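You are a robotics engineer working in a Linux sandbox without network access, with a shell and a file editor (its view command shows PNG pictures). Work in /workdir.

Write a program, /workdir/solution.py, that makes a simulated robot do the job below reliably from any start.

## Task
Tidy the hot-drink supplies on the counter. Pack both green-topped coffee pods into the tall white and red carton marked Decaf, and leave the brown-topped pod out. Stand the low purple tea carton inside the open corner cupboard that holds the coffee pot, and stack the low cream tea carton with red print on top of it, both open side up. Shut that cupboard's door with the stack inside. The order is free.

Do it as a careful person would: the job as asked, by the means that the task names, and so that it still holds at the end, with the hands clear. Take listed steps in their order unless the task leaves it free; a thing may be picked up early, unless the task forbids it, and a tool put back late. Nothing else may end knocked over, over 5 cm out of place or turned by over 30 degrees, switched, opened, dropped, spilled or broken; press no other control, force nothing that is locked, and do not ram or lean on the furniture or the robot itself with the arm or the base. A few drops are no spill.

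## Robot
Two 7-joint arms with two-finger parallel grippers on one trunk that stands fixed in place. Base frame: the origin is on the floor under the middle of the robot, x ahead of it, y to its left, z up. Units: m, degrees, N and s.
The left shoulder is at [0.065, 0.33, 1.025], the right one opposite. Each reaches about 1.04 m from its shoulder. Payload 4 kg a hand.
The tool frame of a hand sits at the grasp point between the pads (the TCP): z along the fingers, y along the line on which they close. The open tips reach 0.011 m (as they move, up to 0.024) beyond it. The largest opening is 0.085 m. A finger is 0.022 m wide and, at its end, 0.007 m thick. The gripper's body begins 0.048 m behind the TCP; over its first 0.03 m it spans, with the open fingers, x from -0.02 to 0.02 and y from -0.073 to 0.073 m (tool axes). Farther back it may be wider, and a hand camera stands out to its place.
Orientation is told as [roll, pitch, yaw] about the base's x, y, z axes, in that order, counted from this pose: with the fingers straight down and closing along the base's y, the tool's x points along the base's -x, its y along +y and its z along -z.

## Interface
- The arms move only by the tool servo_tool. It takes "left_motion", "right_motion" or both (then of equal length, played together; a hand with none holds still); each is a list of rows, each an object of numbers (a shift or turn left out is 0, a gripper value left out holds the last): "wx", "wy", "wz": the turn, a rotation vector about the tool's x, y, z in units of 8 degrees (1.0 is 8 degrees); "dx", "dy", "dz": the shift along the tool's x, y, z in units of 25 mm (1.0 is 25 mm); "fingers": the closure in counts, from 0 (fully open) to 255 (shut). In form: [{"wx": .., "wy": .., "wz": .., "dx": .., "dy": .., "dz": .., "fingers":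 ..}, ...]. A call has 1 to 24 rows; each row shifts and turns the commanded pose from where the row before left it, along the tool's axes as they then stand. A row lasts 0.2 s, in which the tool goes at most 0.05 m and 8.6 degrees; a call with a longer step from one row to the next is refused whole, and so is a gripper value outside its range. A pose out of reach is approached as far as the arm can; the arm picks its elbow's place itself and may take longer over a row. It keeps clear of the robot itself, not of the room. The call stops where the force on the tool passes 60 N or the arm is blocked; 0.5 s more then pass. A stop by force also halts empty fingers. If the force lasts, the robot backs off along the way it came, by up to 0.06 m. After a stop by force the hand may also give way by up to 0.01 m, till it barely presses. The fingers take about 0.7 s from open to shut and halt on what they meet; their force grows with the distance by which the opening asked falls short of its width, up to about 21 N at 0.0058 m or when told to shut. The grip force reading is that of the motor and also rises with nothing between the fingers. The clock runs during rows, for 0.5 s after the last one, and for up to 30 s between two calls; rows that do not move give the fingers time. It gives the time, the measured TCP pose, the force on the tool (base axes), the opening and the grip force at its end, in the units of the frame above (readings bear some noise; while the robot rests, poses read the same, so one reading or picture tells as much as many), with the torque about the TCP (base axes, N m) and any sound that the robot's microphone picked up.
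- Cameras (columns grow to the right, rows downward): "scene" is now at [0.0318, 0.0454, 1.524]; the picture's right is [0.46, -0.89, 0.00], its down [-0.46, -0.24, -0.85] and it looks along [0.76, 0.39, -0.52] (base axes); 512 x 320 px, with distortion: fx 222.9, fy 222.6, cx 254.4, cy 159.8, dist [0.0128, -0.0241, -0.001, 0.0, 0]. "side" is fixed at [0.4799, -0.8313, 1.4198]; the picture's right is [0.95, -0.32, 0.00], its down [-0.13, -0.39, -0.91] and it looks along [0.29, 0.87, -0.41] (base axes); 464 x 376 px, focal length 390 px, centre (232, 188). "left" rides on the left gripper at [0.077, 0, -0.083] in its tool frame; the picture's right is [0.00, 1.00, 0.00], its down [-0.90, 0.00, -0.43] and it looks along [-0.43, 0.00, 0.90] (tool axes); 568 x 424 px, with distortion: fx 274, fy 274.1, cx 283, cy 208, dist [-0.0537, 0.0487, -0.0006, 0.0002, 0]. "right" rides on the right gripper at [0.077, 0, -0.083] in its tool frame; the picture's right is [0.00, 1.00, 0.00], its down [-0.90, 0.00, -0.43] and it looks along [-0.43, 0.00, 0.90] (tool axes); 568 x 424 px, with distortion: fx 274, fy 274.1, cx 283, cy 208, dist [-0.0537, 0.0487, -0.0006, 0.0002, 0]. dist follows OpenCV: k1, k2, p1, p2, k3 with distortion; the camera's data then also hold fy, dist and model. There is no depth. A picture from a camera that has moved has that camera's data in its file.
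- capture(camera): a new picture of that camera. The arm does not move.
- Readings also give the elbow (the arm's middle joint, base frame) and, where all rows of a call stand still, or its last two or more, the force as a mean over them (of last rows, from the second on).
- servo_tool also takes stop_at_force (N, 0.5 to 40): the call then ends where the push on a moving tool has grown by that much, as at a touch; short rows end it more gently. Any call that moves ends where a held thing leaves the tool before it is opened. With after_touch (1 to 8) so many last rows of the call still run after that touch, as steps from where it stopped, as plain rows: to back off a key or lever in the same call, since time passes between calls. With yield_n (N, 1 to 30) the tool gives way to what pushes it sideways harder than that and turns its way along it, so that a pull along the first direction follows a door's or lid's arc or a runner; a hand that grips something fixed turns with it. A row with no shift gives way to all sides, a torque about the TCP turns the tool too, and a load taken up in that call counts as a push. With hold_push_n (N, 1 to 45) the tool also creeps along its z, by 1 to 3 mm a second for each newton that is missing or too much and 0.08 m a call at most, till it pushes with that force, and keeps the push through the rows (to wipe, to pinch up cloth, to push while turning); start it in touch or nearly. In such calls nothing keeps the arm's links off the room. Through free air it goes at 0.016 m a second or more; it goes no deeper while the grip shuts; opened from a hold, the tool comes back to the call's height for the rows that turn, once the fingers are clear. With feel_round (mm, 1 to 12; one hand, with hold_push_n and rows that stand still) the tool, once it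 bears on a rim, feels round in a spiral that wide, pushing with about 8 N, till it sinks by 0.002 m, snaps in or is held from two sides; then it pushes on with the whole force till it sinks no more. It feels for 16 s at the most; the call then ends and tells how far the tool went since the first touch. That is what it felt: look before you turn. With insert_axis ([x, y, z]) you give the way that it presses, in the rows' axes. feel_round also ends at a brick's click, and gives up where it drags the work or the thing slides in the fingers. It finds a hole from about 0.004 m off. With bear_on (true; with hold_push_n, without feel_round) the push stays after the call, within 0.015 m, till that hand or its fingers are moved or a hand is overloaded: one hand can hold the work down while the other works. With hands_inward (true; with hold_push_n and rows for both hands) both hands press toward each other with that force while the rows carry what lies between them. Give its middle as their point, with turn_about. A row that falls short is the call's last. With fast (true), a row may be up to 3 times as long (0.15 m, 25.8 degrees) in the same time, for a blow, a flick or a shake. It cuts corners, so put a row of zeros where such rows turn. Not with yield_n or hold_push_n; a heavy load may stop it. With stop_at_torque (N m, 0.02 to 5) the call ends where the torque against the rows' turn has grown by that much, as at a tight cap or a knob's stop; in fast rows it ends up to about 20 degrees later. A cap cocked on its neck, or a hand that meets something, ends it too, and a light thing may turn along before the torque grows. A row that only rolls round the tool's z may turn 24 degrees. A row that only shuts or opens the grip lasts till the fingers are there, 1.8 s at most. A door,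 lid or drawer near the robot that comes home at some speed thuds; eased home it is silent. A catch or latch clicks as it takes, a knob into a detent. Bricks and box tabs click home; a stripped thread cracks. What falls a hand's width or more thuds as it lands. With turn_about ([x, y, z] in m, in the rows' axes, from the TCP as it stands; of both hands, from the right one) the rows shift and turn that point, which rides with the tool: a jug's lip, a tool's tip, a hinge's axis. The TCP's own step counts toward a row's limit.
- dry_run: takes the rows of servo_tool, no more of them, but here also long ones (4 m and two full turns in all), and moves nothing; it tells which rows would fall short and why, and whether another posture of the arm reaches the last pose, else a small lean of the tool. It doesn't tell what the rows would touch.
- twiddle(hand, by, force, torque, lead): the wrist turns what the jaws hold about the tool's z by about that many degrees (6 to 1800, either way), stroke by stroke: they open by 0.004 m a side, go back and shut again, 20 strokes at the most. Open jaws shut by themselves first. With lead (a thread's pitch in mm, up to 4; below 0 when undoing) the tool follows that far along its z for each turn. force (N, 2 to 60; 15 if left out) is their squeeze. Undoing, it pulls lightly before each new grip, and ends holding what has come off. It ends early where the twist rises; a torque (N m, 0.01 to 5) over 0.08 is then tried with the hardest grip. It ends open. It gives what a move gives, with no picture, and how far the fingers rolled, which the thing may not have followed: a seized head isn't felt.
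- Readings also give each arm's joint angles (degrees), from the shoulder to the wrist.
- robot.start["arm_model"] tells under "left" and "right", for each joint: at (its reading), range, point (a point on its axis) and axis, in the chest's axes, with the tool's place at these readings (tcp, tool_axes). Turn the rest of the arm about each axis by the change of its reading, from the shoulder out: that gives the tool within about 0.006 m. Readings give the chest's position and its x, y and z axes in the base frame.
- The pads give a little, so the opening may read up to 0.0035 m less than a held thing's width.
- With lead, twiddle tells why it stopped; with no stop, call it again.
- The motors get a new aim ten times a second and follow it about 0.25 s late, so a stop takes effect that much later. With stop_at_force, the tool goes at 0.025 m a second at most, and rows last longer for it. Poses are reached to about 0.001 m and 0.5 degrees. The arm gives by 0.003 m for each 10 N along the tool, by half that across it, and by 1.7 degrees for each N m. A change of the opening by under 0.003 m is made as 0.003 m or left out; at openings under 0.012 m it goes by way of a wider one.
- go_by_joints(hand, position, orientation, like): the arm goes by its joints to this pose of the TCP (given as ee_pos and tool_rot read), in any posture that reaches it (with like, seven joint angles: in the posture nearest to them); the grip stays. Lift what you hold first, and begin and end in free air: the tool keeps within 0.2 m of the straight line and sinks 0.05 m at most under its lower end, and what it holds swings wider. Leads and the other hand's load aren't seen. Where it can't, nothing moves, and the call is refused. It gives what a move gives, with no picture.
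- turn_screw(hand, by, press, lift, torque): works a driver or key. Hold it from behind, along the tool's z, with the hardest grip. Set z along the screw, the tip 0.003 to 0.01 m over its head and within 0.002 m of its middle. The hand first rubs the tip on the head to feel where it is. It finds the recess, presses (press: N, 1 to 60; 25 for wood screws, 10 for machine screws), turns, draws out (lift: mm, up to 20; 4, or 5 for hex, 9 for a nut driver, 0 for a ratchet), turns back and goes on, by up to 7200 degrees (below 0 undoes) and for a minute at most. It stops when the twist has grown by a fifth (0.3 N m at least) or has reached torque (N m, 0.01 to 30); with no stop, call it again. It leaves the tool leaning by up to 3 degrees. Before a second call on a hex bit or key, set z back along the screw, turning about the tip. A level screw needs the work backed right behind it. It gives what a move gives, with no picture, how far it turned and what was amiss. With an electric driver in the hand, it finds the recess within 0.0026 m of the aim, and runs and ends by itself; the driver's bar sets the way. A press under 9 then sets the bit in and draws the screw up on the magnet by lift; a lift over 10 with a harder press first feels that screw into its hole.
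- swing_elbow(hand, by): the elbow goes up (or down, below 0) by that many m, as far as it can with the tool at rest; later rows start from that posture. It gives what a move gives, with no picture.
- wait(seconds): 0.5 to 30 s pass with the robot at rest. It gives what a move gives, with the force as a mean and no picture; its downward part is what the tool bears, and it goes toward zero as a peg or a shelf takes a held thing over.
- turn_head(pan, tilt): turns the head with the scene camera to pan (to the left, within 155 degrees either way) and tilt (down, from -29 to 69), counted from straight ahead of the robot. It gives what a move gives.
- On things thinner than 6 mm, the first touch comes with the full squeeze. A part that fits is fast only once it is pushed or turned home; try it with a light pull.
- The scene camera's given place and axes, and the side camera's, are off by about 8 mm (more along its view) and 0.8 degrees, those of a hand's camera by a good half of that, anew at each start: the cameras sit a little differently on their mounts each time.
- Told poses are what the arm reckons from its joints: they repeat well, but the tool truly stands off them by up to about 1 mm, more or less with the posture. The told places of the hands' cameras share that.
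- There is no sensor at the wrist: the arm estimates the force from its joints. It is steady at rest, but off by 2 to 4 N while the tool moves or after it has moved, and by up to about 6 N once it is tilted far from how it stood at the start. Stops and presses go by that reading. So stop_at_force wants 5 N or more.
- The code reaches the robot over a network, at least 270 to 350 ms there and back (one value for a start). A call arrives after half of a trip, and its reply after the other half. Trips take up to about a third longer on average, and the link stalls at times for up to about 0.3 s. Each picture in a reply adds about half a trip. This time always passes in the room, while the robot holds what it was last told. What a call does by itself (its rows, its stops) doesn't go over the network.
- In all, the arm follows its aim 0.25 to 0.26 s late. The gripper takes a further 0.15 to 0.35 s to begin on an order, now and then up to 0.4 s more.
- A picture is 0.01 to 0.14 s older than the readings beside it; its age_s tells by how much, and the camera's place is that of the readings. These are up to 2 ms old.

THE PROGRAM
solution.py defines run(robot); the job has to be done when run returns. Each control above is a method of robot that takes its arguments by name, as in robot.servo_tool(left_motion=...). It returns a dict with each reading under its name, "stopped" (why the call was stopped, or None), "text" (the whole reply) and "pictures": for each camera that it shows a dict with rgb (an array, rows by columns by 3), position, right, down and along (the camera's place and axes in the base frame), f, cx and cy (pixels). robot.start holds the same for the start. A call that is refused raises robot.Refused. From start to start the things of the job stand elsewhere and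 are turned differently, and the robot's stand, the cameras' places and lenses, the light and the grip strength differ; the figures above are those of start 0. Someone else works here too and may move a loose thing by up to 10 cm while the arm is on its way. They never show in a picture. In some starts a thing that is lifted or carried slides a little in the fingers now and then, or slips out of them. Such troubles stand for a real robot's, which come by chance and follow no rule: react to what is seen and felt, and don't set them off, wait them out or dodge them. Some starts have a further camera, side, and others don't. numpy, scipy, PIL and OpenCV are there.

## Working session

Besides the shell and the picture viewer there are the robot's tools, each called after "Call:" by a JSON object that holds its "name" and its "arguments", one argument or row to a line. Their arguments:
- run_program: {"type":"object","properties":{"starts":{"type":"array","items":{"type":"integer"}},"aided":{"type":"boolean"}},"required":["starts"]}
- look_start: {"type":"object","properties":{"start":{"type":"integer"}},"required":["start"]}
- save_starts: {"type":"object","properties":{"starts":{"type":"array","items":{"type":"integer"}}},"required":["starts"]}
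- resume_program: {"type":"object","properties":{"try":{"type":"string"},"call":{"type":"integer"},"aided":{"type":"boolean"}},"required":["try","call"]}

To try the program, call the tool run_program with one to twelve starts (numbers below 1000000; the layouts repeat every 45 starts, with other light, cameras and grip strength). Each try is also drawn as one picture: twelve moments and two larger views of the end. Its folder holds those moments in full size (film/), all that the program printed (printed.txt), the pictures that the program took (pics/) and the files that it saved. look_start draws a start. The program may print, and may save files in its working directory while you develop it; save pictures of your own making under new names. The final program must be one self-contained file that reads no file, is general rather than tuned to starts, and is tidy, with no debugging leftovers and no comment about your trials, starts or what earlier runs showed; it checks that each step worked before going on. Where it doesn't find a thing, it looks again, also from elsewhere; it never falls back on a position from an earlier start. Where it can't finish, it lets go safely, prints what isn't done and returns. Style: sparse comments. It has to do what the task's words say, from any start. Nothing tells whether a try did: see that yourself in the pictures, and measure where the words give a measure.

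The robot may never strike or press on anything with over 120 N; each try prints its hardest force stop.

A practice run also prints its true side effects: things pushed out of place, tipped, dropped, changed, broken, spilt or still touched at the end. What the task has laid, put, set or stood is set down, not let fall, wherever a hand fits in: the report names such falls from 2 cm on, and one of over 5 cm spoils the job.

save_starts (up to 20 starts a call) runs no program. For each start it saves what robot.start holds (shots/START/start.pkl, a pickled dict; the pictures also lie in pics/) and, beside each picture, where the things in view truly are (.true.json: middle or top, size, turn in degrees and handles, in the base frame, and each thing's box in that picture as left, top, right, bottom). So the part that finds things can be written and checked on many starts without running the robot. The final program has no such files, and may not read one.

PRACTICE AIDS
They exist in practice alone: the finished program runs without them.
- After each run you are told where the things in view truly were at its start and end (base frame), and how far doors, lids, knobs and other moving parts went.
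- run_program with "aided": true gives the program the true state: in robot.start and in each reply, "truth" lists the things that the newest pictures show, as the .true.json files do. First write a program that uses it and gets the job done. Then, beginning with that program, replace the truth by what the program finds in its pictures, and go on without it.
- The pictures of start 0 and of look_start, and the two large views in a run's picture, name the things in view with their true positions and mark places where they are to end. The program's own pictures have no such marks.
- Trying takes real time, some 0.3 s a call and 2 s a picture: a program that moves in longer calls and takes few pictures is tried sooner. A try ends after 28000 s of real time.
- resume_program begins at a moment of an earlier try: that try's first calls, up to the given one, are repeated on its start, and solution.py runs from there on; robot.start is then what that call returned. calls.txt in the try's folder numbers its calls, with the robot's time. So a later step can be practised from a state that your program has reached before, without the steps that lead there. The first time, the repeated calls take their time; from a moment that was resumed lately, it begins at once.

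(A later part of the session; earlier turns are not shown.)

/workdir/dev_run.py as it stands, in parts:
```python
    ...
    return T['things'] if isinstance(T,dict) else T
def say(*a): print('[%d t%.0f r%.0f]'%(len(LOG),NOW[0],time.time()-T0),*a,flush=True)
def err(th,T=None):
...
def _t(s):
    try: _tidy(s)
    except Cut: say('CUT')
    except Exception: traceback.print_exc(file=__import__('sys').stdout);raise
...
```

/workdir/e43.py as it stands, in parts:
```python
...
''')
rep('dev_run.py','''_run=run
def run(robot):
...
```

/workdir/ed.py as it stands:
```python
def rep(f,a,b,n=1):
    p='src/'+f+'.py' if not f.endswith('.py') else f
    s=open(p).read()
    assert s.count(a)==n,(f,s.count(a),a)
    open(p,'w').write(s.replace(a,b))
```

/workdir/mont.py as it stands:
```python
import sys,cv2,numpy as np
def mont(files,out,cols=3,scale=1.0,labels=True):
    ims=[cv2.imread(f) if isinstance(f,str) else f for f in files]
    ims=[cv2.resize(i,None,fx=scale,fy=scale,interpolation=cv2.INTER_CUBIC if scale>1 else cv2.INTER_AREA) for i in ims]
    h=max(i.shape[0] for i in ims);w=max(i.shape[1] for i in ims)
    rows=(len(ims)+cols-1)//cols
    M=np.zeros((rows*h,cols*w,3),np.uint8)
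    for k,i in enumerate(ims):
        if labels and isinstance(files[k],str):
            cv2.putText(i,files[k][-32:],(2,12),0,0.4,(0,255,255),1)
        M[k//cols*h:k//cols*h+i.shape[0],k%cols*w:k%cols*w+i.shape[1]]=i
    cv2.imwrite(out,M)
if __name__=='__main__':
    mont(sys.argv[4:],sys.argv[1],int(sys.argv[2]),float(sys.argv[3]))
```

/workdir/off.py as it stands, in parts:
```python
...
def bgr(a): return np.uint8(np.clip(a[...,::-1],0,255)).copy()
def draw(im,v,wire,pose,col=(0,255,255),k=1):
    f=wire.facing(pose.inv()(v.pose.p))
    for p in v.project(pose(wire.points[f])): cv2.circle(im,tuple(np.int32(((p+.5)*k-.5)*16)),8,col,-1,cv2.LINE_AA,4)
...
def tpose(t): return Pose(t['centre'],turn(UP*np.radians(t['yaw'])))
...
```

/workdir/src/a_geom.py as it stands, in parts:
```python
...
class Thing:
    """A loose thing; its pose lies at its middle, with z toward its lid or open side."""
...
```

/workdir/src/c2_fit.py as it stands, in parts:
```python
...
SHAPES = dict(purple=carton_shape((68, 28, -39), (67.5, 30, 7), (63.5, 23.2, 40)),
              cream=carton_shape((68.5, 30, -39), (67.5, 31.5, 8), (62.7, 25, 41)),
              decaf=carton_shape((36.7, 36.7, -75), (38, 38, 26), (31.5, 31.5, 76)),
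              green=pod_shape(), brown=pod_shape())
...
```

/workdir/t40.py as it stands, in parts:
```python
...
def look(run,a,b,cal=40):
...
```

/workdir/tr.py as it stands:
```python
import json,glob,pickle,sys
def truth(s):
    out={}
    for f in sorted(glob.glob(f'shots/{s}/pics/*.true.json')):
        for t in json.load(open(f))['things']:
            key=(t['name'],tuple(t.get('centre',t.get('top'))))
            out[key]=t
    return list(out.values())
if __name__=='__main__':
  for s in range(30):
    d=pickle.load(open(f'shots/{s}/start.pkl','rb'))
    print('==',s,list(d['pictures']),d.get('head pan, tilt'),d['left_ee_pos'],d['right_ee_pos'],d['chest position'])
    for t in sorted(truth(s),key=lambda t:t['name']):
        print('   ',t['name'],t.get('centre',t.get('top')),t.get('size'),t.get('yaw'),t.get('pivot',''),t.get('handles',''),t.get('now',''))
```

Call:
{"name": "run_program", "arguments": {
  "starts": [54,57,58,60,61,72],
  "aided": true
}}

```text
start 54: the program ran to its end; ended at 622 s after 232 calls; force stops 0; side effects: none; picture: runs/023_start54/film.png
truly, at the start (base frame, m): decaf coffee pod middle [0.643, -0.217, 0.91], turned 36.0 degrees; coffee pod box middle [0.893, -0.331, 0.965], turned 86.0 degrees; decaf coffee pod middle [0.533, -0.284, 0.91], turned -28.0 degrees; tea box middle [0.868, -0.117, 0.929], turned -13.0 degrees; appliance garage top [0.757, 0.774, 0.91], turned -45.0 degrees; tea box middle [0.551, 0.186, 0.929], turned -172.0 degrees; appliance garage door middle [0.338, 0.635, 1.098], turned to 95.0 degrees (shut 0.0, open 95.0); microwave start button middle [0.326, 0.597, 1.385], slid to -0.0 (shut 0.0, open 0.002); microwave stop button middle [0.282, 0.597, 1.385], slid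 to -0.0 (shut 0.0, open 0.002)
truly, at the end (base frame, m): decaf coffee pod middle [0.907, -0.344, 0.953], turned -167.0 degrees; coffee pod box middle [0.893, -0.331, 0.965], turned 85.0 degrees; decaf coffee pod middle [0.895, -0.336, 0.913], turned 51.0 degrees; tea box middle [0.731, 0.674, 0.947], turned 57.0 degrees; appliance garage top [0.757, 0.774, 0.91], turned -45.0 degrees; tea box middle [0.732, 0.672, 1.028], turned -122.0 degrees; appliance garage door middle [0.616, 0.633, 1.098], turned to -0.0 degrees (shut 0.0, open 95.0); microwave start button middle [0.326, 0.597, 1.385], slid to -0.0 (shut 0.0, open 0.002); microwave stop button middle [0.282, 0.597, 1.385], slid to -0.0 (shut 0.0, open 0.002); microwave time dial middle [0.304, 0.588, 1.507], turned to 0.0 degrees (shut 0.0, open 330.0); microwave door middle [0.024, 0.613, 1.5], turned to 0.0 degrees (shut 0.0, open 100.0)
truly, parts that move: appliance garage door turns from 0 (shut) to 95 (open) degrees: 95 at the start, -0 to 95 on the way, -0 at the end; microwave start button slides from 0 (shut) to 2 (open) mm: -0 at the start, -0 to -0 on the way, -0 at the end; microwave stop button slides from 0 (shut) to 2 (open) mm: -0 at the start, -0 to -0 on the way, -0 at the end; utensil cabinet top drawer slides from 0 (shut) to 390 (open) mm: 0 at the start, 0 to 0 on the way, 0 at the end; microwave time dial turns from 0 (shut) to 330 (open) degrees: 0 at the start, 0 to 0 on the way, 0 at the end; microwave door turns from 0 (shut) to 100 (open) degrees: 0 at the start, 0 to 0 on the way, 0 at the end; gas range front left knob turns from 0 (shut) to 160 (open) degrees: 0 at the start, 0 to 0 on the way, 0 at the end; corner cabinet drawer slides from 0 (shut) to 380 (open) mm: 0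 at the start, 0 to 0 on the way, 0 at the end
m3.5 e[ 1 -1  0]-1 
[103 t285 r536]    hold s0.22 e[ 1  0 -2] tilt79 F16 slid 3 turned 6
[103 t285 r536]    follow decaf m1.7 e[ 1 -1  0]-1 
[105 t290 r546]    descend None
[106 t290 r547]    hold s0.25 e[ 1  0 -2] tilt79 F17 slid 3 turned 6
[106 t290 r548]    follow decaf m1.5 e[ 1 -1  0]-1 
[107 t293 r552]    heard thud
[110 t298 r560]    follow decaf m4.1 e[ 1 -2  0]0 
[110 t298 r561] move purple carton OnShelf left 46 0.085 0.34
[114 t314 r584]    follow purple m6.4 e[ 0 -1  0]-0 
[116 t316 r587]    follow purple m4.5 e[ 0 -1  0]-0 
[118 t320 r594]    follow purple m4.3 e[ 0 -1  0]-0 
[120 t324 r601]    squeeze 0.0645 10.7
the left hand was stopped in row 5 (left hand): the held thing left the tool; the commanded pose is now the measured one
[148 t399 r719] stock 9 views; decaf [ 0.44 -0.61  0.96] e[ 2 -2  0]-1; cream [ 0.09 -0.09  0.93] e[0 0 0]0; brown [ 0.25 -0.67  0.91] e[-1 -1  0]; purple [ 0.4  -0.39  0.93] e[ 1 -1  0]-1
[148 t399 r720] move purple carton OnShelf left 32 0.085 0.33
[151 t419 r747]    follow purple m6.5 e[ 0 -1  0]-0 
[153 t421 r752]    follow purple m7.8 e[ 0 -1  0]-0 
[155 t425 r757]    follow purple m6.4 e[ 0 -1  0]-0 
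[157 t429 r763]    squeeze 0.0648 10.5
[159 t432 r770]    hold s0.48 e[0 0 0]-0 F10 slid 1 turned 0
[162 t441 r791]    hold s0.35 e[ 0  0 -1]0 F10 slid 1 turned 0
[164 t446 r804]    hold s0.34 e[1 1 1]-0 tilt3 F10 slid 3 turned 2
[166 t452 r815]    descend -3
[170 t459 r827]    follow purple m6.7 e[1 0 2]0 
[170 t459 r827] move cream carton OnPurple left 39 0.085 0.41
[172 t464 r835]    follow cream m7.3 e[ 0 -1  0]0 
[174 t467 r839]    follow cream m7.0 e[ 0 -1  0]0 
[176 t471 r845]    follow cream m4.4 e[ 0 -1  0]0 
[178 t474 r849]    squeeze 0.0651 13.0
[180 t476 r854]    hold s0.51 e[ 0 -1  0]1 F13 slid 1 turned 0
[182 t482 r868]    hold s0.39 e[ 0 -1 -1]-0 F12 slid 1 turned 0
[184 t486 r876]    hold s0.47 e[ 0 -1  0]0 F13 slid 2 turned 0
[185 t489 r882]    follow purple m7.3 e[ 1 -1  2]1 
[187 t494 r893]    hold s0.40 e[0 0 0]0 F13 slid 2 turned 0
[189 t498 r901]    descend -2
[193 t505 r912]    follow cream m8.3 e[ 0  0 -1]-0 
[216 t566 r997] stock 9 views; purple [0.27 0.4  0.95] e[ 1 -1  2]1; cream [0.27 0.4  1.03] e[ 2  1 -1]-1; decaf [ 0.44 -0.61  0.96] e[ 3 -2  0]0; brown [ 0.25 -0.67  0.91] e[ 0 -1  0]
[217 t573 r1006] door left [ 0.    1.14  0.55  1.2   1.12  0.6   0.1  -0.4   1.15]
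[227 t610 r1067]    heard click
[228 t612 r1070] door at 0.0
[231 t617 r1078] door seen 0.0
Done.
[232 t622 r1084] end

start 57: the program ran to its end; ended at 459 s after 177 calls; force stops 0; side effects: none; picture: runs/023_start57/film.png
truly, at the start (base frame, m): decaf coffee pod middle [0.653, -0.137, 0.91], turned 153.0 degrees; coffee pod box middle [0.855, -0.032, 0.965], turned 166.0 degrees; decaf coffee pod middle [0.574, -0.293, 0.91], turned 50.0 degrees; tea box middle [0.855, 0.137, 0.929], turned 86.0 degrees; appliance garage top [0.757, 0.774, 0.91], turned -45.0 degrees; tea box middle [0.684, 0.052, 0.929], turned -15.0 degrees; appliance garage door middle [0.338, 0.635, 1.098], turned to 95.0 degrees (shut 0.0, open 95.0); microwave start button middle [0.326, 0.597, 1.385], slid to -0.0 (shut 0.0, open 0.002); microwave stop button middle [0.282, 0.597, 1.385], slid to -0.0 (shut 0.0, open 0.002)
truly, at the end (base frame, m): decaf coffee pod middle [0.845, -0.027, 0.913], turned 150.0 degrees; coffee pod box middle [0.855, -0.032, 0.965], turned 166.0 degrees; decaf coffee pod middle [0.843, -0.035, 0.953], turned 85.0 degrees; tea box middle [0.736, 0.677, 0.947], turned 45.0 degrees; appliance garage top [0.757, 0.774, 0.91], turned -45.0 degrees; tea box middle [0.736, 0.673, 1.028], turned 44.0 degrees; appliance garage door middle [0.616, 0.633, 1.098], turned to -0.0 degrees (shut 0.0, open 95.0); microwave start button middle [0.326, 0.597, 1.385], slid to -0.0 (shut 0.0, open 0.002); microwave stop button middle [0.282, 0.597, 1.385], slid to -0.0 (shut 0.0, open 0.002); microwave door middle [0.024, 0.613, 1.5], turned to 0.0 degrees (shut 0.0, open 100.0)
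truly, parts that move: appliance garage door turns from 0 (shut) to 95 (open) degrees: 95 at the start, -0 to 95 on the way, -0 at the end; microwave start button slides from 0 (shut) to 2 (open) mm: -0 at the start, -0 to -0 on the way, -0 at the end; microwave stop button slides from 0 (shut) to 2 (open) mm: -0 at the start, -0 to -0 on the way, -0 at the end; utensil cabinet top drawer slides from 0 (shut) to 390 (open) mm: 0 at the start, 0 to 0 on the way, 0 at the end; microwave door turns from 0 (shut) to 100 (open) degrees: 0 at the start, 0 to 0 on the way, 0 at the end; gas range front left knob turns from 0 (shut) to 160 (open) degrees: 0 at the start, 0 to 0 on the way, 0 at the end; corner cabinet drawer slides from 0 (shut) to 380 (open) mm: 0 at the start, 0 to 0 on the way, 0 at the end; utensil cabinet middle drawer slides from 0 (shut) to 390 (open) mm: 0 at the start, 0 to 0 on the way, 0 at the end
w decaf m1.6 e[1 0 0]-0 
[63 t172 r356]    hold s0.39 e[-1 -1  1] F18 slid 1 turned 0
[63 t172 r356]    low merit decaf 1.0 e[1 0 0]-0
[63 t172 r356]    follow decaf m1.0 e[1 0 0]-0 
[65 t178 r366]    descend None
[66 t178 r368]    hold s0.41 e[-1  0  1] F19 slid 1 turned 0
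[66 t178 r368]    low merit decaf 0.0 e[1 0 0]-0
[66 t178 r368]    follow decaf m0.0 e[1 0 0]-0 
[70 t184 r379]    follow decaf m4.4 e[0 0 0]-0 
[70 t184 r382] move purple carton OnWorktop left 45 0.04 1.20
[73 t192 r393]    follow purple m7.4 e[ 1 -1  0]-0 
[75 t195 r397]    follow purple m3.3 e[ 1 -1  0]-0 
[77 t199 r404]    follow purple m3.0 e[ 1 -1  0]-0 
[78 t201 r407]    squeeze 0.002 27.6
[80 t203 r413]    hold s0.39 e[ 1 -1 -2]-2 F29 slid 3 turned 1
[83 t214 r439]    hold s0.25 e[-3  0 -2]-2 F28 slid 2 turned 1
[85 t216 r447]    hold s0.27 e[-2 -1 -3]-1 F28 slid 2 turned 1
[87 t222 r457]    descend 0
[91 t226 r465]    follow purple m7.0 e[0 0 0]0 
[91 t226 r467] move purple carton OnShelf left 39 0.085 0.49
[94 t235 r481]    follow purple m6.2 e[ 0 -1  0]-0 
[96 t238 r485]    follow purple m4.5 e[ 0 -1  0]-0 
[98 t241 r490]    follow purple m3.2 e[ 0 -1  0]-0 
[100 t245 r495]    squeeze 0.0636 15.6
[102 t247 r501]    hold s0.40 e[-1  1  0]-0 F16 slid 1 turned 0
[105 t258 r523]    hold s0.33 e[-1 -1  1]-0 F16 slid 1 turned 0
[107 t263 r535]    hold s0.36 e[-1  0  0]-0 F16 slid 1 turned 0
[109 t268 r546]    descend -1
[113 t275 r558]    follow purple m8.2 e[-3 -3  2]0 
[113 t275 r558] move cream carton OnPurple left 32 0.085 0.23
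[115 t281 r568]    follow cream m6.2 e[-1  1  0]0 
[117 t283 r572]    follow cream m5.6 e[-1  1  0]0 
[119 t287 r578]    follow cream m3.5 e[-1  1  0]0 
[121 t292 r584]    squeeze 0.0643 17.7
[123 t294 r590]    hold s0.43 e[-1  1 -1]0 F17 slid 3 turned 1
[126 t302 r612]    hold s0.35 e[-1 -1 -1]0 F17 slid 3 turned 0
[128 t306 r621]    hold s0.33 e[-2 -1 -2]0 F18 slid 3 turned 0
[129 t309 r627]    follow purple m6.7 e[-2 -4  2]-0 
[131 t314 r639]    hold s0.37 e[-1  0 -2]1 F17 slid 3 turned 0
[133 t319 r650]    descend -1
[137 t325 r663]    follow cream m5.7 e[-2 -1 -1]0 
[157 t376 r742] stock 9 views; purple [0.27 0.4  0.95] e[-2 -4  2]-0; cream [0.27 0.4  1.03] e[-1  0 -1]1; decaf [ 0.4  -0.31  0.96] e[ 0 -1  0]0; brown [ 0.38 -0.53  0.91] e[-1  0  0]
[159 t391 r764] door left [0.   1.21 0.35 1.2  1.12 0.6  0.1  0.4  0.78]
[169 t427 r830]    heard click
[170 t429 r834] door at 0.0
[175 t448 r862] door seen 0.008726646259971648
Done.
[177 t459 r878] end

start 58: the program ran to its end; ended at 408 s after 155 calls; force stops 0; side effects: none; picture: runs/023_start58/film.png
truly, at the start (base frame, m): decaf coffee pod middle [0.524, 0.209, 0.91], turned 20.0 degrees; coffee pod box middle [0.879, 0.019, 0.965], turned 76.0 degrees; decaf coffee pod middle [0.791, -0.153, 0.91], turned -150.0 degrees; tea box middle [0.673, 0.05, 0.929], turned 53.0 degrees; appliance garage top [0.757, 0.774, 0.91], turned -45.0 degrees; tea box middle [0.821, 0.159, 0.929], turned 123.0 degrees; appliance garage door middle [0.338, 0.635, 1.098], turned to 95.0 degrees (shut 0.0, open 95.0); microwave start button middle [0.326, 0.597, 1.385], slid to -0.0 (shut 0.0, open 0.002)
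truly, at the end (base frame, m): decaf coffee pod middle [0.87, 0.019, 0.954], turned -92.0 degrees; coffee pod box middle [0.879, 0.019, 0.965], turned 76.0 degrees; decaf coffee pod middle [0.869, 0.02, 0.913], turned -122.0 degrees; tea box middle [0.734, 0.682, 0.947], turned 44.0 degrees; appliance garage top [0.757, 0.774, 0.91], turned -45.0 degrees; tea box middle [0.734, 0.68, 1.028], turned -136.0 degrees; appliance garage door middle [0.616, 0.633, 1.098], turned to -0.0 degrees (shut 0.0, open 95.0); microwave start button middle [0.326, 0.597, 1.385], slid to -0.0 (shut 0.0, open 0.002)
truly, parts that move: appliance garage door turns from 0 (shut) to 95 (open) degrees: 95 at the start, -0 to 95 on the way, -0 at the end; microwave start button slides from 0 (shut) to 2 (open) mm: -0 at the start, -0 to -0 on the way, -0 at the end; utensil cabinet top drawer slides from 0 (shut) to 390 (open) mm: 0 at the start, 0 to 0 on the way, 0 at the end; gas range front left knob turns from 0 (shut) to 160 (open) degrees: 0 at the start, 0 to 0 on the way, 0 at the end; corner cabinet drawer slides from 0 (shut) to 380 (open) mm: 0 at the start, 0 to 0 on the way, 0 at the end; utensil cabinet middle drawer slides from 0 (shut) to 390 (open) mm: 0 at the start, 0 to 0 on the way, 0 at the end
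0]1 
[44 t141 r273]    heard thud
[47 t146 r280]    follow decaf m3.8 e[ 1 -1  0]1 
[47 t146 r282] move green pod IntoDecaf left 20 0.078 0.54
[50 t154 r295]    follow green m7.7 e[ 0 -1  0] 
[52 t156 r299]    follow green m5.6 e[ 0 -1  0] 
[54 t160 r305]    follow green m5.6 e[ 0 -1  0] 
[57 t170 r321]    squeeze 0.048 20.4
[59 t171 r326]    hold s0.41 e[ 0 -1  0] F21 slid 0 turned 0
[59 t171 r327]    low merit cream -0.8 e[0 0 0]1
[61 t178 r341]    hold s0.39 e[ 0 -1  0] F21 slid 1 turned 0
[61 t178 r341]    follow decaf m2.1 e[ 1 -2  0]1 
[63 t182 r350]    hold s0.42 e[ 0 -1  0] F20 slid 1 turned 0
[63 t182 r351]    follow decaf m1.9 e[ 1 -2  0]1 
[65 t188 r360]    descend None
[66 t188 r362]    hold s0.43 e[ 0 -1  0] F21 slid 1 turned 0
[66 t188 r362]    follow decaf m1.7 e[ 1 -2  0]1 
[70 t194 r373]    follow decaf m3.6 e[ 1 -1  0]1 
[70 t194 r374] move purple carton OnShelf left 39 0.085 0.26
[73 t201 r384]    follow purple m5.6 e[ 1 -2  0]1 MOVED
[73 t201 r386] move purple carton OnShelf left 39 0.085 0.10
[75 t205 r391]    follow purple m6.9 e[ 0 -2  0]1 
[77 t207 r395]    follow purple m4.6 e[ 0 -2  0]1 
[79 t211 r402]    follow purple m2.9 e[ 0 -2  0]1 
[81 t215 r408]    squeeze 0.0645 10.0
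[83 t217 r416]    hold s0.43 e[ 1 -2 -3]1 F10 slid 4 turned 1
[85 t224 r432]    hold s0.40 e[ 1 -3 -3]1 F10 slid 4 turned 1
[87 t230 r446]    hold s0.38 e[ 1 -2 -3]1 F10 slid 4 turned 1
[89 t236 r457]    descend -5
[93 t243 r469]    follow purple m8.6 e[-1 -3  2]1 
[93 t243 r470] move cream carton OnPurple left 39 0.085 0.35
[95 t250 r480]    follow cream m7.5 e[0 0 0]0 
[97 t252 r483]    follow cream m4.9 e[0 0 0]0 
[99 t256 r491]    follow cream m2.9 e[0 0 0]0 
[101 t260 r496]    squeeze 0.0653 10.8
[103 t262 r501]    hold s0.46 e[0 1 0]-0 F10 slid 1 turned 0
[106 t271 r524]    hold s0.32 e[ 0  0 -2]-0 F10 slid 3 turned 0
[108 t275 r532]    hold s0.32 e[ 1 -1 -2]-0 F10 slid 3 turned 0
[109 t278 r539]    follow purple m6.1 e[-1 -3  2]-0 
[111 t283 r550]    hold s0.31 e[ 0 -1 -3]-0 F10 slid 3 turned 1
[114 t289 r562]    descend -2
[118 t296 r575]    follow cream m8.5 e[ 0 -1 -1]-1 
[139 t354 r664] stock 9 views; purple [0.27 0.4  0.95] e[-1 -3  2]-0; cream [0.27 0.4  1.03] e[ 1  0 -1]-0; decaf [ 0.42 -0.26  0.96] e[1 0 0]0; brown [ 0.25 -0.44  0.91] e[0 0 0]
[140 t360 r674] door left [0.   1.18 0.35 1.4  1.12 0.6  0.1  0.   1.36]
[150 t396 r739]    heard click
[151 t398 r742] door at 0.0
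[154 t403 r750] door seen 0.017453292519943295
Done.
[155 t408 r757] end

start 60: the program ran to its end; ended at 485 s after 187 calls; force stops 0; side effects: none; picture: runs/023_start60/film.png
truly, at the start (base frame, m): decaf coffee pod middle [0.698, -0.01, 0.91], turned 66.0 degrees; coffee pod box middle [0.814, -0.192, 0.965], turned -115.0 degrees; decaf coffee pod middle [0.529, 0.095, 0.91], turned 176.0 degrees; tea box middle [0.784, 0.122, 0.929], turned -144.0 degrees; appliance garage top [0.757, 0.775, 0.91], turned -45.0 degrees; tea box middle [0.577, 0.209, 0.929], turned 160.0 degrees; appliance garage door middle [0.338, 0.635, 1.098], turned to 95.0 degrees (shut 0.0, open 95.0); microwave start button middle [0.325, 0.597, 1.385], slid to -0.0 (shut 0.0, open 0.002); microwave stop button middle [0.281, 0.597, 1.385], slid to -0.0 (shut 0.0, open 0.002)
truly, at the end (base frame, m): decaf coffee pod middle [0.806, -0.189, 0.913], turned 77.0 degrees; coffee pod box middle [0.814, -0.192, 0.965], turned -115.0 degrees; decaf coffee pod middle [0.831, -0.191, 0.952], turned 60.0 degrees; tea box middle [0.733, 0.676, 0.947], turned -123.0 degrees; tea box middle [0.732, 0.675, 1.028], turned -123.0 degrees; appliance garage door middle [0.616, 0.633, 1.098], turned to -0.0 degrees (shut 0.0, open 95.0); microwave start button middle [0.325, 0.597, 1.385], slid to -0.0 (shut 0.0, open 0.002); microwave stop button middle [0.281, 0.597, 1.385], slid to -0.0 (shut 0.0, open 0.002); microwave door middle [0.024, 0.613, 1.5], turned to 0.0 degrees (shut 0.0, open 100.0)
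truly, parts that move: appliance garage door turns from 0 (shut) to 95 (open) degrees: 95 at the start, -0 to 95 on the way, -0 at the end; microwave start button slides from 0 (shut) to 2 (open) mm: -0 at the start, -0 to -0 on the way, -0 at the end; microwave stop button slides from 0 (shut) to 2 (open) mm: -0 at the start, -0 to -0 on the way, -0 at the end; utensil cabinet top drawer slides from 0 (shut) to 390 (open) mm: 0 at the start, 0 to 0 on the way, 0 at the end; gas range front left knob turns from 0 (shut) to 160 (open) degrees: 0 at the start, 0 to 0 on the way, 0 at the end; corner cabinet drawer slides from 0 (shut) to 380 (open) mm: 0 at the start, 0 to 0 on the way, 0 at the end; microwave door turns from 0 (shut) to 100 (open) degrees: 0 at the start, 0 to 0 on the way, 0 at the end; utensil cabinet middle drawer slides from 0 (shut) to 390 (open) mm: 0 at the start, 0 to 0 on the way, 0 at the end
  squeeze 0.0481 17.2
[59 t163 r320]    hold s0.37 e[-1  1  0] F17 slid 2 turned 0
[61 t169 r335]    hold s0.33 e[0 1 0] F17 slid 2 turned 0
[61 t169 r335]    follow decaf m4.3 e[-1  0  0]-0 
[63 t173 r345]    hold s0.34 e[-1  1  1] F17 slid 2 turned 0
[63 t173 r345]    follow decaf m1.8 e[-1  0  0]-0 
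[65 t179 r355]    descend None
[66 t179 r356]    hold s0.31 e[-1  1  1] F17 slid 2 turned 0
[66 t179 r357]    follow decaf m1.4 e[-1  0  0]-0 
[70 t185 r368]    follow decaf m4.5 e[-1  0  0]-0 
[70 t185 r369] move purple carton OnShelf left 39 0.085 0.35
[74 t200 r390]    follow purple m6.0 e[-1  1  0]0 
[76 t202 r394]    follow purple m3.4 e[-1  1  0]0 
[78 t206 r400]    follow purple m3.2 e[-1  1  0]0 
[80 t210 r406]    squeeze 0.064 12.5
the purple carton has slipped out of the fingers
[106 t273 r508] stock 9 views; decaf [ 0.36 -0.47  0.96] e[1 0 0]-0; cream [ 0.12 -0.07  0.93] e[0 1 0]0; brown [ 0.25 -0.49  0.91] e[0 0 0]; purple [ 0.33 -0.15  0.93] e[-1  1  0]0
[106 t273 r509] move purple carton OnShelf left 39 0.085 0.26
[108 t288 r529]    follow purple m6.9 e[0 0 0]-1 
[110 t290 r533]    follow purple m4.1 e[0 0 0]-1 
[112 t294 r539]    follow purple m3.6 e[0 0 0]-1 
[114 t298 r544]    squeeze 0.064 12.5
[116 t300 r551]    hold s0.42 e[0 0 0]-1 F13 slid 0 turned 0
[118 t306 r567]    hold s0.39 e[ 0 -1 -1]-0 F12 slid 1 turned 0
[120 t311 r580]    hold s0.38 e[ 0 -1  0]-0 F12 slid 1 turned 0
[122 t316 r590]    descend -2
[126 t323 r601]    follow purple m8.7 e[ 0 -1  2]-0 
[126 t323 r602] move cream carton OnPurple left 39 0.085 1.16
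[128 t329 r612]    follow cream m6.7 e[0 1 0]0 
[130 t332 r616]    follow cream m6.7 e[0 1 0]0 
[132 t335 r622]    follow cream m3.3 e[0 1 0]0 
[134 t339 r627]    squeeze 0.0645 16.8
[136 t341 r633]    hold s0.49 e[0 1 0]1 F17 slid 1 turned 0
[139 t350 r652]    hold s0.38 e[ 0  0 -2]0 F16 slid 2 turned 0
[141 t353 r661]    hold s0.44 e[-1  0 -1]0 F16 slid 2 turned 0
[142 t357 r668]    follow purple m6.7 e[-1 -1  2]0 
[144 t361 r679]    hold s0.37 e[-1  1 -2]-0 F16 slid 2 turned 1
[146 t366 r689]    descend -2
[150 t373 r700]    follow cream m8.5 e[ 1  0 -1]0 
[171 t429 r788] stock 9 views; purple [0.27 0.4  0.95] e[-1 -1  2]0; cream [0.27 0.4  1.03] e[ 1  1 -1]0; decaf [ 0.36 -0.47  0.96] e[ 1 -1  0]-0; brown [ 0.25 -0.49  0.91] e[0 0 0]
[172 t437 r800] door left [0.   1.21 0.35 1.4  1.12 0.6  0.1  0.4  0.78]
[182 t472 r865]    heard click
[183 t474 r869] door at 0.0
[186 t479 r878] door seen 0.0
Done.
[187 t485 r884] end

start 61: the program ran to its end; ended at 415 s after 158 calls; force stops 0; side effects: none; picture: runs/023_start61/film.png
truly, at the start (base frame, m): decaf coffee pod middle [0.629, -0.306, 0.91], turned 59.0 degrees; coffee pod box middle [0.905, -0.227, 0.965], turned 11.0 degrees; decaf coffee pod middle [0.699, -0.202, 0.91], turned 152.0 degrees; tea box middle [0.823, 0.166, 0.929], turned -24.0 degrees; appliance garage top [0.757, 0.774, 0.91], turned -45.0 degrees; tea box middle [0.569, 0.161, 0.929], turned 150.0 degrees; appliance garage door middle [0.338, 0.635, 1.098], turned to 95.0 degrees (shut 0.0, open 95.0); microwave start button middle [0.326, 0.597, 1.385], slid to -0.0 (shut 0.0, open 0.002); microwave stop button middle [0.282, 0.597, 1.385], slid to -0.0 (shut 0.0, open 0.002)
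truly, at the end (base frame, m): decaf coffee pod middle [0.895, -0.235, 0.953], turned 139.0 degrees; coffee pod box middle [0.905, -0.227, 0.965], turned 11.0 degrees; decaf coffee pod middle [0.897, -0.235, 0.913], turned -102.0 degrees; tea box middle [0.734, 0.676, 0.947], turned 33.0 degrees; tea box middle [0.736, 0.675, 1.028], turned -147.0 degrees; appliance garage door middle [0.616, 0.633, 1.098], turned to -0.0 degrees (shut 0.0, open 95.0); microwave start button middle [0.326, 0.597, 1.385], slid to -0.0 (shut 0.0, open 0.002); microwave stop button middle [0.282, 0.597, 1.385], slid to -0.0 (shut 0.0, open 0.002); microwave door middle [0.024, 0.613, 1.5], turned to 0.0 degrees (shut 0.0, open 100.0)
truly, parts that move: appliance garage door turns from 0 (shut) to 95 (open) degrees: 95 at the start, -0 to 95 on the way, -0 at the end; microwave start button slides from 0 (shut) to 2 (open) mm: -0 at the start, -0 to -0 on the way, -0 at the end; microwave stop button slides from 0 (shut) to 2 (open) mm: -0 at the start, -0 to -0 on the way, -0 at the end; utensil cabinet top drawer slides from 0 (shut) to 390 (open) mm: 0 at the start, 0 to 0 on the way, 0 at the end; microwave door turns from 0 (shut) to 100 (open) degrees: 0 at the start, 0 to 0 on the way, 0 at the end; gas range front left knob turns from 0 (shut) to 160 (open) degrees: 0 at the start, 0 to 0 on the way, 0 at the end; corner cabinet drawer slides from 0 (shut) to 380 (open) mm: 0 at the start, 0 to 0 on the way, 0 at the end; utensil cabinet middle drawer slides from 0 (shut) to 390 (open) mm: 0 at the start, 0 to 0 on the way, 0 at the end
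ecaf m2.4 e[-2 -3  0]-1 
[46 t149 r315]    heard thud
[49 t154 r323]    follow decaf m5.7 e[-2 -3  0]-1 
[49 t154 r324] move green pod IntoDecaf right 48 0.078 0.50
[52 t162 r336]    follow green m7.6 e[-2  0  0] 
[54 t164 r340]    follow green m6.7 e[-2  0  0] 
[56 t168 r346]    follow green m3.9 e[-2  0  0] 
[58 t171 r351]    squeeze 0.048 18.6
[60 t173 r357]    hold s0.35 e[-2  0  1] F19 slid 1 turned 1
[62 t180 r372]    hold s0.35 e[-2 -1  2] F19 slid 2 turned 1
[62 t180 r372]    follow decaf m5.2 e[-2 -3  0]-1 
[64 t183 r381]    hold s0.32 e[-2 -2  1] F19 slid 2 turned 1
[64 t183 r381]    low merit decaf 0.0 e[-2 -3  0]-1
[64 t183 r381]    follow decaf m0.0 e[-2 -3  0]-1 
[66 t189 r390]    descend None
[67 t189 r392]    hold s0.31 e[-1 -2  1] F19 slid 2 turned 1
[67 t189 r392]    low merit decaf 1.3 e[-2 -3  0]-1
[67 t189 r392]    follow decaf m1.3 e[-2 -3  0]-1 
[68 t191 r396]    heard thud
[71 t195 r402]    follow decaf m5.4 e[-2 -3  0]-1 
[71 t195 r404] move purple carton OnShelf left 55 0.085 0.46
[76 t211 r426]    follow purple m6.2 e[ 0 -1  0]0 
[78 t213 r430]    follow purple m7.6 e[ 0 -1  0]0 
[80 t217 r437]    follow purple m3.9 e[ 0 -1  0]0 
[82 t221 r443]    squeeze 0.0643 11.6
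[84 t223 r449]    hold s0.41 e[ 0 -1 -1]-1 F12 slid 2 turned 0
[86 t229 r465]    hold s0.29 e[ 2  0 -3]-1 F12 slid 4 turned 0
[88 t235 r478]    hold s0.26 e[ 3  0 -3]-1 F11 slid 4 turned 0
[90 t240 r489]    descend -5
[94 t247 r499]    follow purple m5.0 e[ 2 -1  2]-1 
[94 t247 r500] move cream carton OnPurple left 39 0.085 1.37
[97 t256 r513]    follow cream m7.5 e[-1 -1  0]-0 
[99 t258 r517]    follow cream m5.9 e[-1 -1  0]-0 
[101 t262 r523]    follow cream m2.5 e[-1 -1  0]-0 
[103 t266 r531]    squeeze 0.0653 12.3
[105 t268 r537]    hold s0.45 e[-1 -1  0]-0 F12 slid 1 turned 0
[107 t275 r553]    hold s0.39 e[ 0 -1  0]-0 F12 slid 1 turned 0
[109 t278 r561]    hold s0.36 e[1 0 0]-0 F12 slid 2 turned 0
[110 t282 r568]    follow purple m6.5 e[2 0 2]-1 
[112 t286 r579]    hold s0.38 e[0 0 0]-1 F12 slid 1 turned 0
[114 t291 r589]    descend -1
[118 t298 r601]    follow cream m8.2 e[ 1  0 -1]-1 
[142 t360 r698] stock 9 views; purple [0.27 0.4  0.95] e[2 0 2]-1; cream [0.27 0.4  1.03] e[ 3  0 -1]-1; decaf [ 0.45 -0.5   0.96] e[ 1 -3  0]-1; brown [ 0.26 -0.61  0.91] e[ 0 -2  0]
[143 t366 r708] door left [ 0.    1.14  0.55  1.2   1.12  0.6   0.1  -0.4   1.15]
[153 t403 r772]    heard click
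[154 t404 r776] door at 0.0
[157 t409 r784] door seen 0.0
Done.
[158 t414 r792] end

start 72: the program ran to its end; ended at 405 s after 168 calls; force stops 0; side effects: none; picture: runs/023_start72/film.png
truly, at the start (base frame, m): decaf coffee pod middle [0.6, -0.368, 0.91], turned -123.0 degrees; coffee pod box middle [0.495, -0.564, 0.965], turned 56.0 degrees; decaf coffee pod middle [0.201, -0.598, 0.91], turned 170.0 degrees; tea box middle [0.745, -0.502, 0.929], turned -21.0 degrees; appliance garage top [1.047, -0.023, 0.91], turned -90.0 degrees; tea box middle [0.442, -0.278, 0.929], turned -139.0 degrees; appliance garage door middle [0.653, 0.175, 1.098], turned to 95.0 degrees (shut 0.0, open 95.0); microwave stop button middle [0.586, 0.188, 1.385], slid to -0.0 (shut 0.0, open 0.002); microwave start button middle [0.617, 0.156, 1.385], slid to -0.0 (shut 0.0, open 0.002)
truly, at the end (base frame, m): decaf coffee pod middle [0.499, -0.579, 0.953], turned -129.0 degrees; coffee pod box middle [0.495, -0.564, 0.965], turned 56.0 degrees; decaf coffee pod middle [0.506, -0.559, 0.913], turned -176.0 degrees; tea box middle [0.963, -0.072, 0.947], turned 1.0 degrees; appliance garage top [1.047, -0.023, 0.91], turned -90.0 degrees; tea box middle [0.963, -0.073, 1.028], turned -178.0 degrees; appliance garage door middle [0.848, -0.023, 1.098], turned to -0.0 degrees (shut 0.0, open 95.0); microwave door middle [0.415, 0.381, 1.5], turned to 0.0 degrees (shut 0.0, open 100.0); microwave stop button middle [0.586, 0.188, 1.385], slid to -0.0 (shut 0.0, open 0.002); microwave start button middle [0.617, 0.156, 1.385], slid to -0.0 (shut 0.0, open 0.002); microwave turntable middle [0.549, 0.503, 1.378], turned to 0.0 degrees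 (shut 0.0, open 90.0); dark roast coffee pod middle [0.344, -0.658, 0.91], turned -135.0 degrees
truly, parts that move: appliance garage door turns from 0 (shut) to 95 (open) degrees: 95 at the start, -0 to 95 on the way, -0 at the end; microwave stop button slides from 0 (shut) to 2 (open) mm: -0 at the start, -0 to -0 on the way, -0 at the end; microwave start button slides from 0 (shut) to 2 (open) mm: -0 at the start, -0 to -0 on the way, -0 at the end; microwave door turns from 0 (shut) to 100 (open) degrees: 0 at the start, 0 to 0 on the way, 0 at the end; utensil cabinet top drawer slides from 0 (shut) to 390 (open) mm: 0 at the start, 0 to 0 on the way, 0 at the end; gas range front left knob turns from 0 (shut) to 160 (open) degrees: 0 at the start, 0 to 0 on the way, 0 at the end; corner cabinet drawer slides from 0 (shut) to 380 (open) mm: 0 at the start, 0 to 0 on the way, 0 at the end; utensil cabinet middle drawer slides from 0 (shut) to 390 (open) mm: 0 at the start, 0 to 0 on the way, 0 at the end
] F17 slid 0 turned 0
[58 t154 r318]    hold s0.42 e[-1  2  1] F17 slid 0 turned 0
[58 t154 r318]    follow decaf m4.3 e[ 0 -1  0]0 
[60 t158 r327]    hold s0.42 e[-1  2  1] F17 slid 1 turned 0
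[60 t158 r327]    follow decaf m2.9 e[ 0 -1  0]0 
[62 t164 r337]    descend None
[63 t164 r339]    hold s0.39 e[0 1 1] F16 slid 1 turned 0
[63 t164 r339]    follow decaf m2.3 e[ 0 -1  0]0 
[64 t166 r343]    heard thud
[67 t170 r350]    follow decaf m5.0 e[0 0 0]0 
[67 t170 r351] move purple carton OnShelf right 32 0.085 0.38
[70 t178 r363]    follow purple m5.7 e[1 1 0]0 
[72 t180 r366]    follow purple m8.5 e[1 1 0]0 
[74 t184 r372]    follow purple m4.7 e[1 1 0]0 
[76 t187 r377]    squeeze 0.0636 17.4
[78 t189 r383]    hold s0.44 e[1 1 0]0 F17 slid 2 turned 0
[80 t196 r398]    hold s0.46 e[ 0  0 -2]-0 F17 slid 3 turned 0
[82 t201 r411]    hold s0.44 e[ 1  2 -2]1 F17 slid 3 turned 0
[84 t206 r422]    descend -3
[88 t213 r434]    follow purple m7.5 e[0 2 2]-0 
[88 t213 r436] move cream carton OnWorktop right 70 0.085 0.64
[90 t221 r449]    follow cream m7.7 e[1 1 0]0 
[92 t223 r452]    follow cream m6.0 e[1 1 0]0 
[94 t227 r458]    follow cream m3.7 e[1 1 0]0 
[96 t231 r465]    squeeze 0.0644 19.9
[98 t233 r471]    hold s0.44 e[0 1 0]-1 F20 slid 2 turned 1
[100 t237 r482]    hold s0.41 e[0 1 0]-0 F20 slid 2 turned 1
[102 t239 r488]    hold s0.40 e[0 1 0]-0 F19 slid 3 turned 1
[104 t244 r498]    descend 0
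[108 t249 r507]    follow cream m6.3 e[0 1 0]-1 
[108 t249 r508] move cream carton OnPurple right 39 0.085 0.26
[110 t253 r515]    follow cream m5.4 e[0 1 0]-1 
[112 t255 r519]    follow cream m6.3 e[0 1 0]-1 
[114 t259 r525]    follow cream m4.8 e[0 1 0]-1 
[116 t262 r530]    squeeze 0.0644 20.7
[118 t264 r536]    hold s0.49 e[ 0  2 -1]-0 F20 slid 1 turned 0
[120 t270 r550]    hold s0.43 e[-1  1  0]-1 F21 slid 1 turned 0
[122 t274 r559]    hold s0.41 e[-1  1 -1]-0 F21 slid 1 turned 0
[123 t278 r567]    follow purple m6.2 e[-1  2  2]-0 
[125 t282 r579]    hold s0.42 e[-1  2 -1]-0 F21 slid 1 turned 1
[127 t287 r589]    descend -1
[131 t295 r602]    follow cream m8.7 e[ 0  2 -1]-1 
[151 t342 r680] stock 9 views; purple [0.27 0.4  0.95] e[-1  2  2]-0; cream [0.27 0.4  1.03] e[ 2  4 -1]0; decaf [ 0.28 -0.28  0.96] e[1 0 0]0; brown [ 0.24 -0.45  0.91] e[0 1 0]
[152 t354 r698] door left [ 0.    1.13  0.75  1.4   1.12  0.3  -0.35  1.57  0.46]
[162 t388 r761]    heard click
[163 t390 r765] door at 0.0
[166 t397 r778] door seen 0.008726646259971648
Done.
[168 t405 r788] end
```

```bash
cd /workdir; python3 - <<'EOF'
from ed import rep
rep('dev_run.py',"def say(*a): print('[%d t%.0f r%.0f]'%(len(LOG),NOW[0],time.time()-T0),*a,flush=True)","""_print=print
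def say(*a):
    with open('log.txt','a') as f: _print('[%d t%.0f r%.0f]'%(len(LOG),NOW[0],time.time()-T0),*a,file=f)
def print(*a,**k): say('>>',*a);_print('[%d]'%len(LOG),*a,flush=True)""")
rep('dev_run.py',"except Cut: say('CUT')","except Cut: print('CUT')")
EOF
cat > t42.py <<'EOF'
from t40 import *
ims=[]
for run,cs in (('runs/023_start57',(60,62,65)),('runs/023_start61',(61,63,66)),('runs/022_start1',(59,61,64))):
    s,W=look(run,min(cs),max(cs)+1)
    t=[t for v in W for t in v.T if t['name']=='coffee pod box'][0]
    d=Thing('decaf',tpose(t))
    for v in W:
        im=bgr(v.rgb);im[v.clear==0]//=2;draw(im,v,SHAPES['decaf'],d.pose);ims.append(im)
mont(ims,'v/m.png',3,0.8)
EOF
python3 t42.py; cat mv.py; grep -H "MOVED\|WATCH" runs/0{19,2}*/printed.txt | cut -c1-200
```

```text
import pickle,sys,numpy as np
for run in sys.argv[1:]:
    L=pickle.load(open(run+'/log.pkl','rb'));last={}
    for i,(c,r) in enumerate(L):
        T=r.get('truth') or [];T=T['things'] if isinstance(T,dict) else T
        for t in T:
            if 'centre' not in t or t['name'][:3] in('mic','app','gas'): continue
            k=t.get('id') or (t['name'],)
            p=np.array(t['centre']);P=last.setdefault(t['name'],[])
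            if not any(np.linalg.norm(p-q)<0.012 for q in P):
                if P and c!='capture':
                    d=min(np.linalg.norm(p-r[h+'_ee_pos']) for h in('left','right'));g=max(r['left_finger_force'],r['right_finger_force'])
                    if p[2]<0.97 and (g<2 or d>0.12) and i>25: print(run,i,t['name'],p,t['yaw'],'tcp dist %.2f'%d,'from',min(P,key=lambda q:np.linalg.norm(p-q)))
                P.append(p)
runs/019_start0/printed.txt:[79 t221 r447]    follow purple m-5.2 e[-21  21   0]2 MOVED
runs/019_start0/printed.txt:[81 t225 r455]    follow purple m2.9 e[-22  -1   0]0 MOVED
runs/019_start40/printed.txt:[30 t125 r249]    follow cream m-0.4 e[111 -17   0]13 MOVED
runs/019_start40/printed.txt:[67 t190 r384]    follow cream m-4.1 e[-1  0  0]0 MOVED
runs/020_start1/printed.txt:[44 t123 r863]    follow decaf m1.4 e[20 -1  0]2 MOVED
runs/022_start7/printed.txt:[52 t148 r305]    WATCH [('decaf', 'e[0 0 0]1'), ('purple', 'e[1 1 0]0'), ('cream', 'e[3 0 0]-1'), ('brown', 'e[1 0 0]'), ('green', 'e[0 0 0]')]
runs/023_start58/printed.txt:[73 t201 r384]    follow purple m5.6 e[ 1 -2  0]1 MOVEDTraceback (most recent call last):
  File "/workdir/t42.py", line 4, in <module>
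    s,W=look(run,min(cs),max(cs)+1)
        ~~~~^^^^^^^^^^^^^^^^^^^^^^^
  File "/workdir/t40.py", line 9, in look
    R=world(truth(int(run.split('start')[-1])));C.add([v for v in V0 if v.camera in HANDS]+V,R)
  File "/workdir/off.py", line 11, in world
    g=[t for t in T if t['name']=='appliance garage'][0]
      ~~~~~~~~~~~~~~~~~~~~~~~~~~~~~~~~~~~~~~~~~~~~~~~^^^
IndexError: list index out of range
```

```bash
cd /workdir; sed -i "s/R=world(truth(int(run.split('start')\[-1\])))/R=world(truth(int(run.split('start')[-1])%45))/" t40.py off.py; python3 t42.py; python3 mv.py runs/019_start{0,8,14,40} runs/022_start{7,14,26,5} runs/023_start{58,54,60} 2>&1 | cut -c1-170
```

```text
runs/019_start0 47 decaf coffee pod [ 0.943 -0.311  0.913] -80.0 tcp dist 0.15 from [ 0.941 -0.316  1.042]
runs/019_start0 70 decaf coffee pod [ 0.928 -0.309  0.913] -84.0 tcp dist 0.15 from [ 0.943 -0.311  0.913]
runs/019_start0 70 decaf coffee pod [ 0.95  -0.321  0.953] 7.0 tcp dist 0.11 from [ 0.943 -0.311  0.913]
runs/019_start0 77 tea box [ 0.87  -0.091  0.929] -174.0 tcp dist 0.15 from [ 0.838 -0.057  0.929]
runs/019_start8 31 decaf coffee pod [ 0.716 -0.151  0.91 ] 104.0 tcp dist 0.08 from [ 0.717 -0.221  0.91 ]
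runs/019_start8 79 decaf coffee pod [ 0.884 -0.193  0.913] 80.0 tcp dist 0.15 from [ 0.888 -0.185  1.041]
runs/019_start8 158 decaf coffee pod [ 0.889 -0.191  0.952] 121.0 tcp dist 0.11 from [ 0.884 -0.193  0.913]
runs/019_start14 46 decaf coffee pod [ 0.783 -0.118  0.913] 1.0 tcp dist 0.15 from [ 0.787 -0.108  1.041]
runs/019_start14 69 decaf coffee pod [ 0.775 -0.097  0.952] 107.0 tcp dist 0.11 from [ 0.783 -0.118  0.913]
runs/019_start40 49 decaf coffee pod [0.848 0.085 0.913] 143.0 tcp dist 0.16 from [0.912 0.008 0.91 ]
runs/019_start40 74 decaf coffee pod [0.843 0.105 0.953] -86.0 tcp dist 0.11 from [0.848 0.085 0.913]
runs/022_start7 43 decaf coffee pod [ 0.839 -0.097  0.913] 26.0 tcp dist 0.15 from [ 0.838 -0.107  1.042]
runs/022_start7 50 tea box [0.585 0.167 0.929] 86.0 tcp dist 0.15 from [0.602 0.159 0.929]
runs/022_start7 70 decaf coffee pod [ 0.827 -0.101  0.953] 103.0 tcp dist 0.11 from [ 0.839 -0.097  0.913]
runs/022_start14 45 decaf coffee pod [ 0.778 -0.114  0.913] -30.0 tcp dist 0.15 from [ 0.786 -0.107  1.042]
runs/022_start14 67 decaf coffee pod [ 0.779 -0.116  0.954] -179.0 tcp dist 0.11 from [ 0.778 -0.114  0.913]
runs/022_start14 104 tea box [0.629 0.477 0.929] 37.0 tcp dist 0.10 from [0.658 0.361 0.982]
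runs/022_start14 139 tea box [0.623 0.495 0.929] 40.0 tcp dist 0.10 from [0.629 0.477 0.929]
runs/022_start26 43 decaf coffee pod [ 0.809 -0.007  0.913] -39.0 tcp dist 0.15 from [ 0.813 -0.02   1.041]
runs/022_start26 65 decaf coffee pod [ 0.813 -0.019  0.952] -99.0 tcp dist 0.12 from [ 0.809 -0.007  0.913]
runs/022_start5 46 decaf coffee pod [ 0.866 -0.323  0.913] -43.0 tcp dist 0.15 from [ 0.872 -0.328  1.042]
runs/022_start5 61 decaf coffee pod [ 0.713 -0.248  0.91 ] 14.0 tcp dist 0.10 from [ 0.866 -0.323  0.913]
runs/022_start5 108 decaf coffee pod [ 0.874 -0.322  0.952] -69.0 tcp dist 0.11 from [ 0.866 -0.323  0.913]
runs/022_start5 168 tea box [0.659 0.445 0.929] -142.0 tcp dist 0.07 from [0.652 0.548 0.99 ]
runs/023_start58 43 decaf coffee pod [0.872 0.022 0.913] -120.0 tcp dist 0.15 from [0.88  0.018 1.043]
runs/023_start58 48 tea box [0.682 0.132 0.929] 49.0 tcp dist 0.21 from [0.673 0.05  0.929]
runs/023_start58 66 decaf coffee pod [0.87  0.019 0.954] -92.0 tcp dist 0.11 from [0.872 0.022 0.913]
runs/023_start54 36 decaf coffee pod [ 0.768 -0.361  0.911] -44.0 tcp dist 0.13 from [ 0.643 -0.217  0.91 ]
runs/023_start54 83 decaf coffee pod [ 0.892 -0.335  0.913] 49.0 tcp dist 0.16 from [ 0.768 -0.361  0.911]
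runs/023_start54 106 decaf coffee pod [ 0.907 -0.344  0.953] -167.0 tcp dist 0.11 from [ 0.892 -0.335  0.913]
runs/023_start60 44 decaf coffee pod [ 0.812 -0.188  0.913] 75.0 tcp dist 0.16 from [ 0.813 -0.192  1.042]
runs/023_start60 66 decaf coffee pod [ 0.831 -0.191  0.952] 60.0 tcp dist 0.12 from [ 0.812 -0.188  0.913]
```

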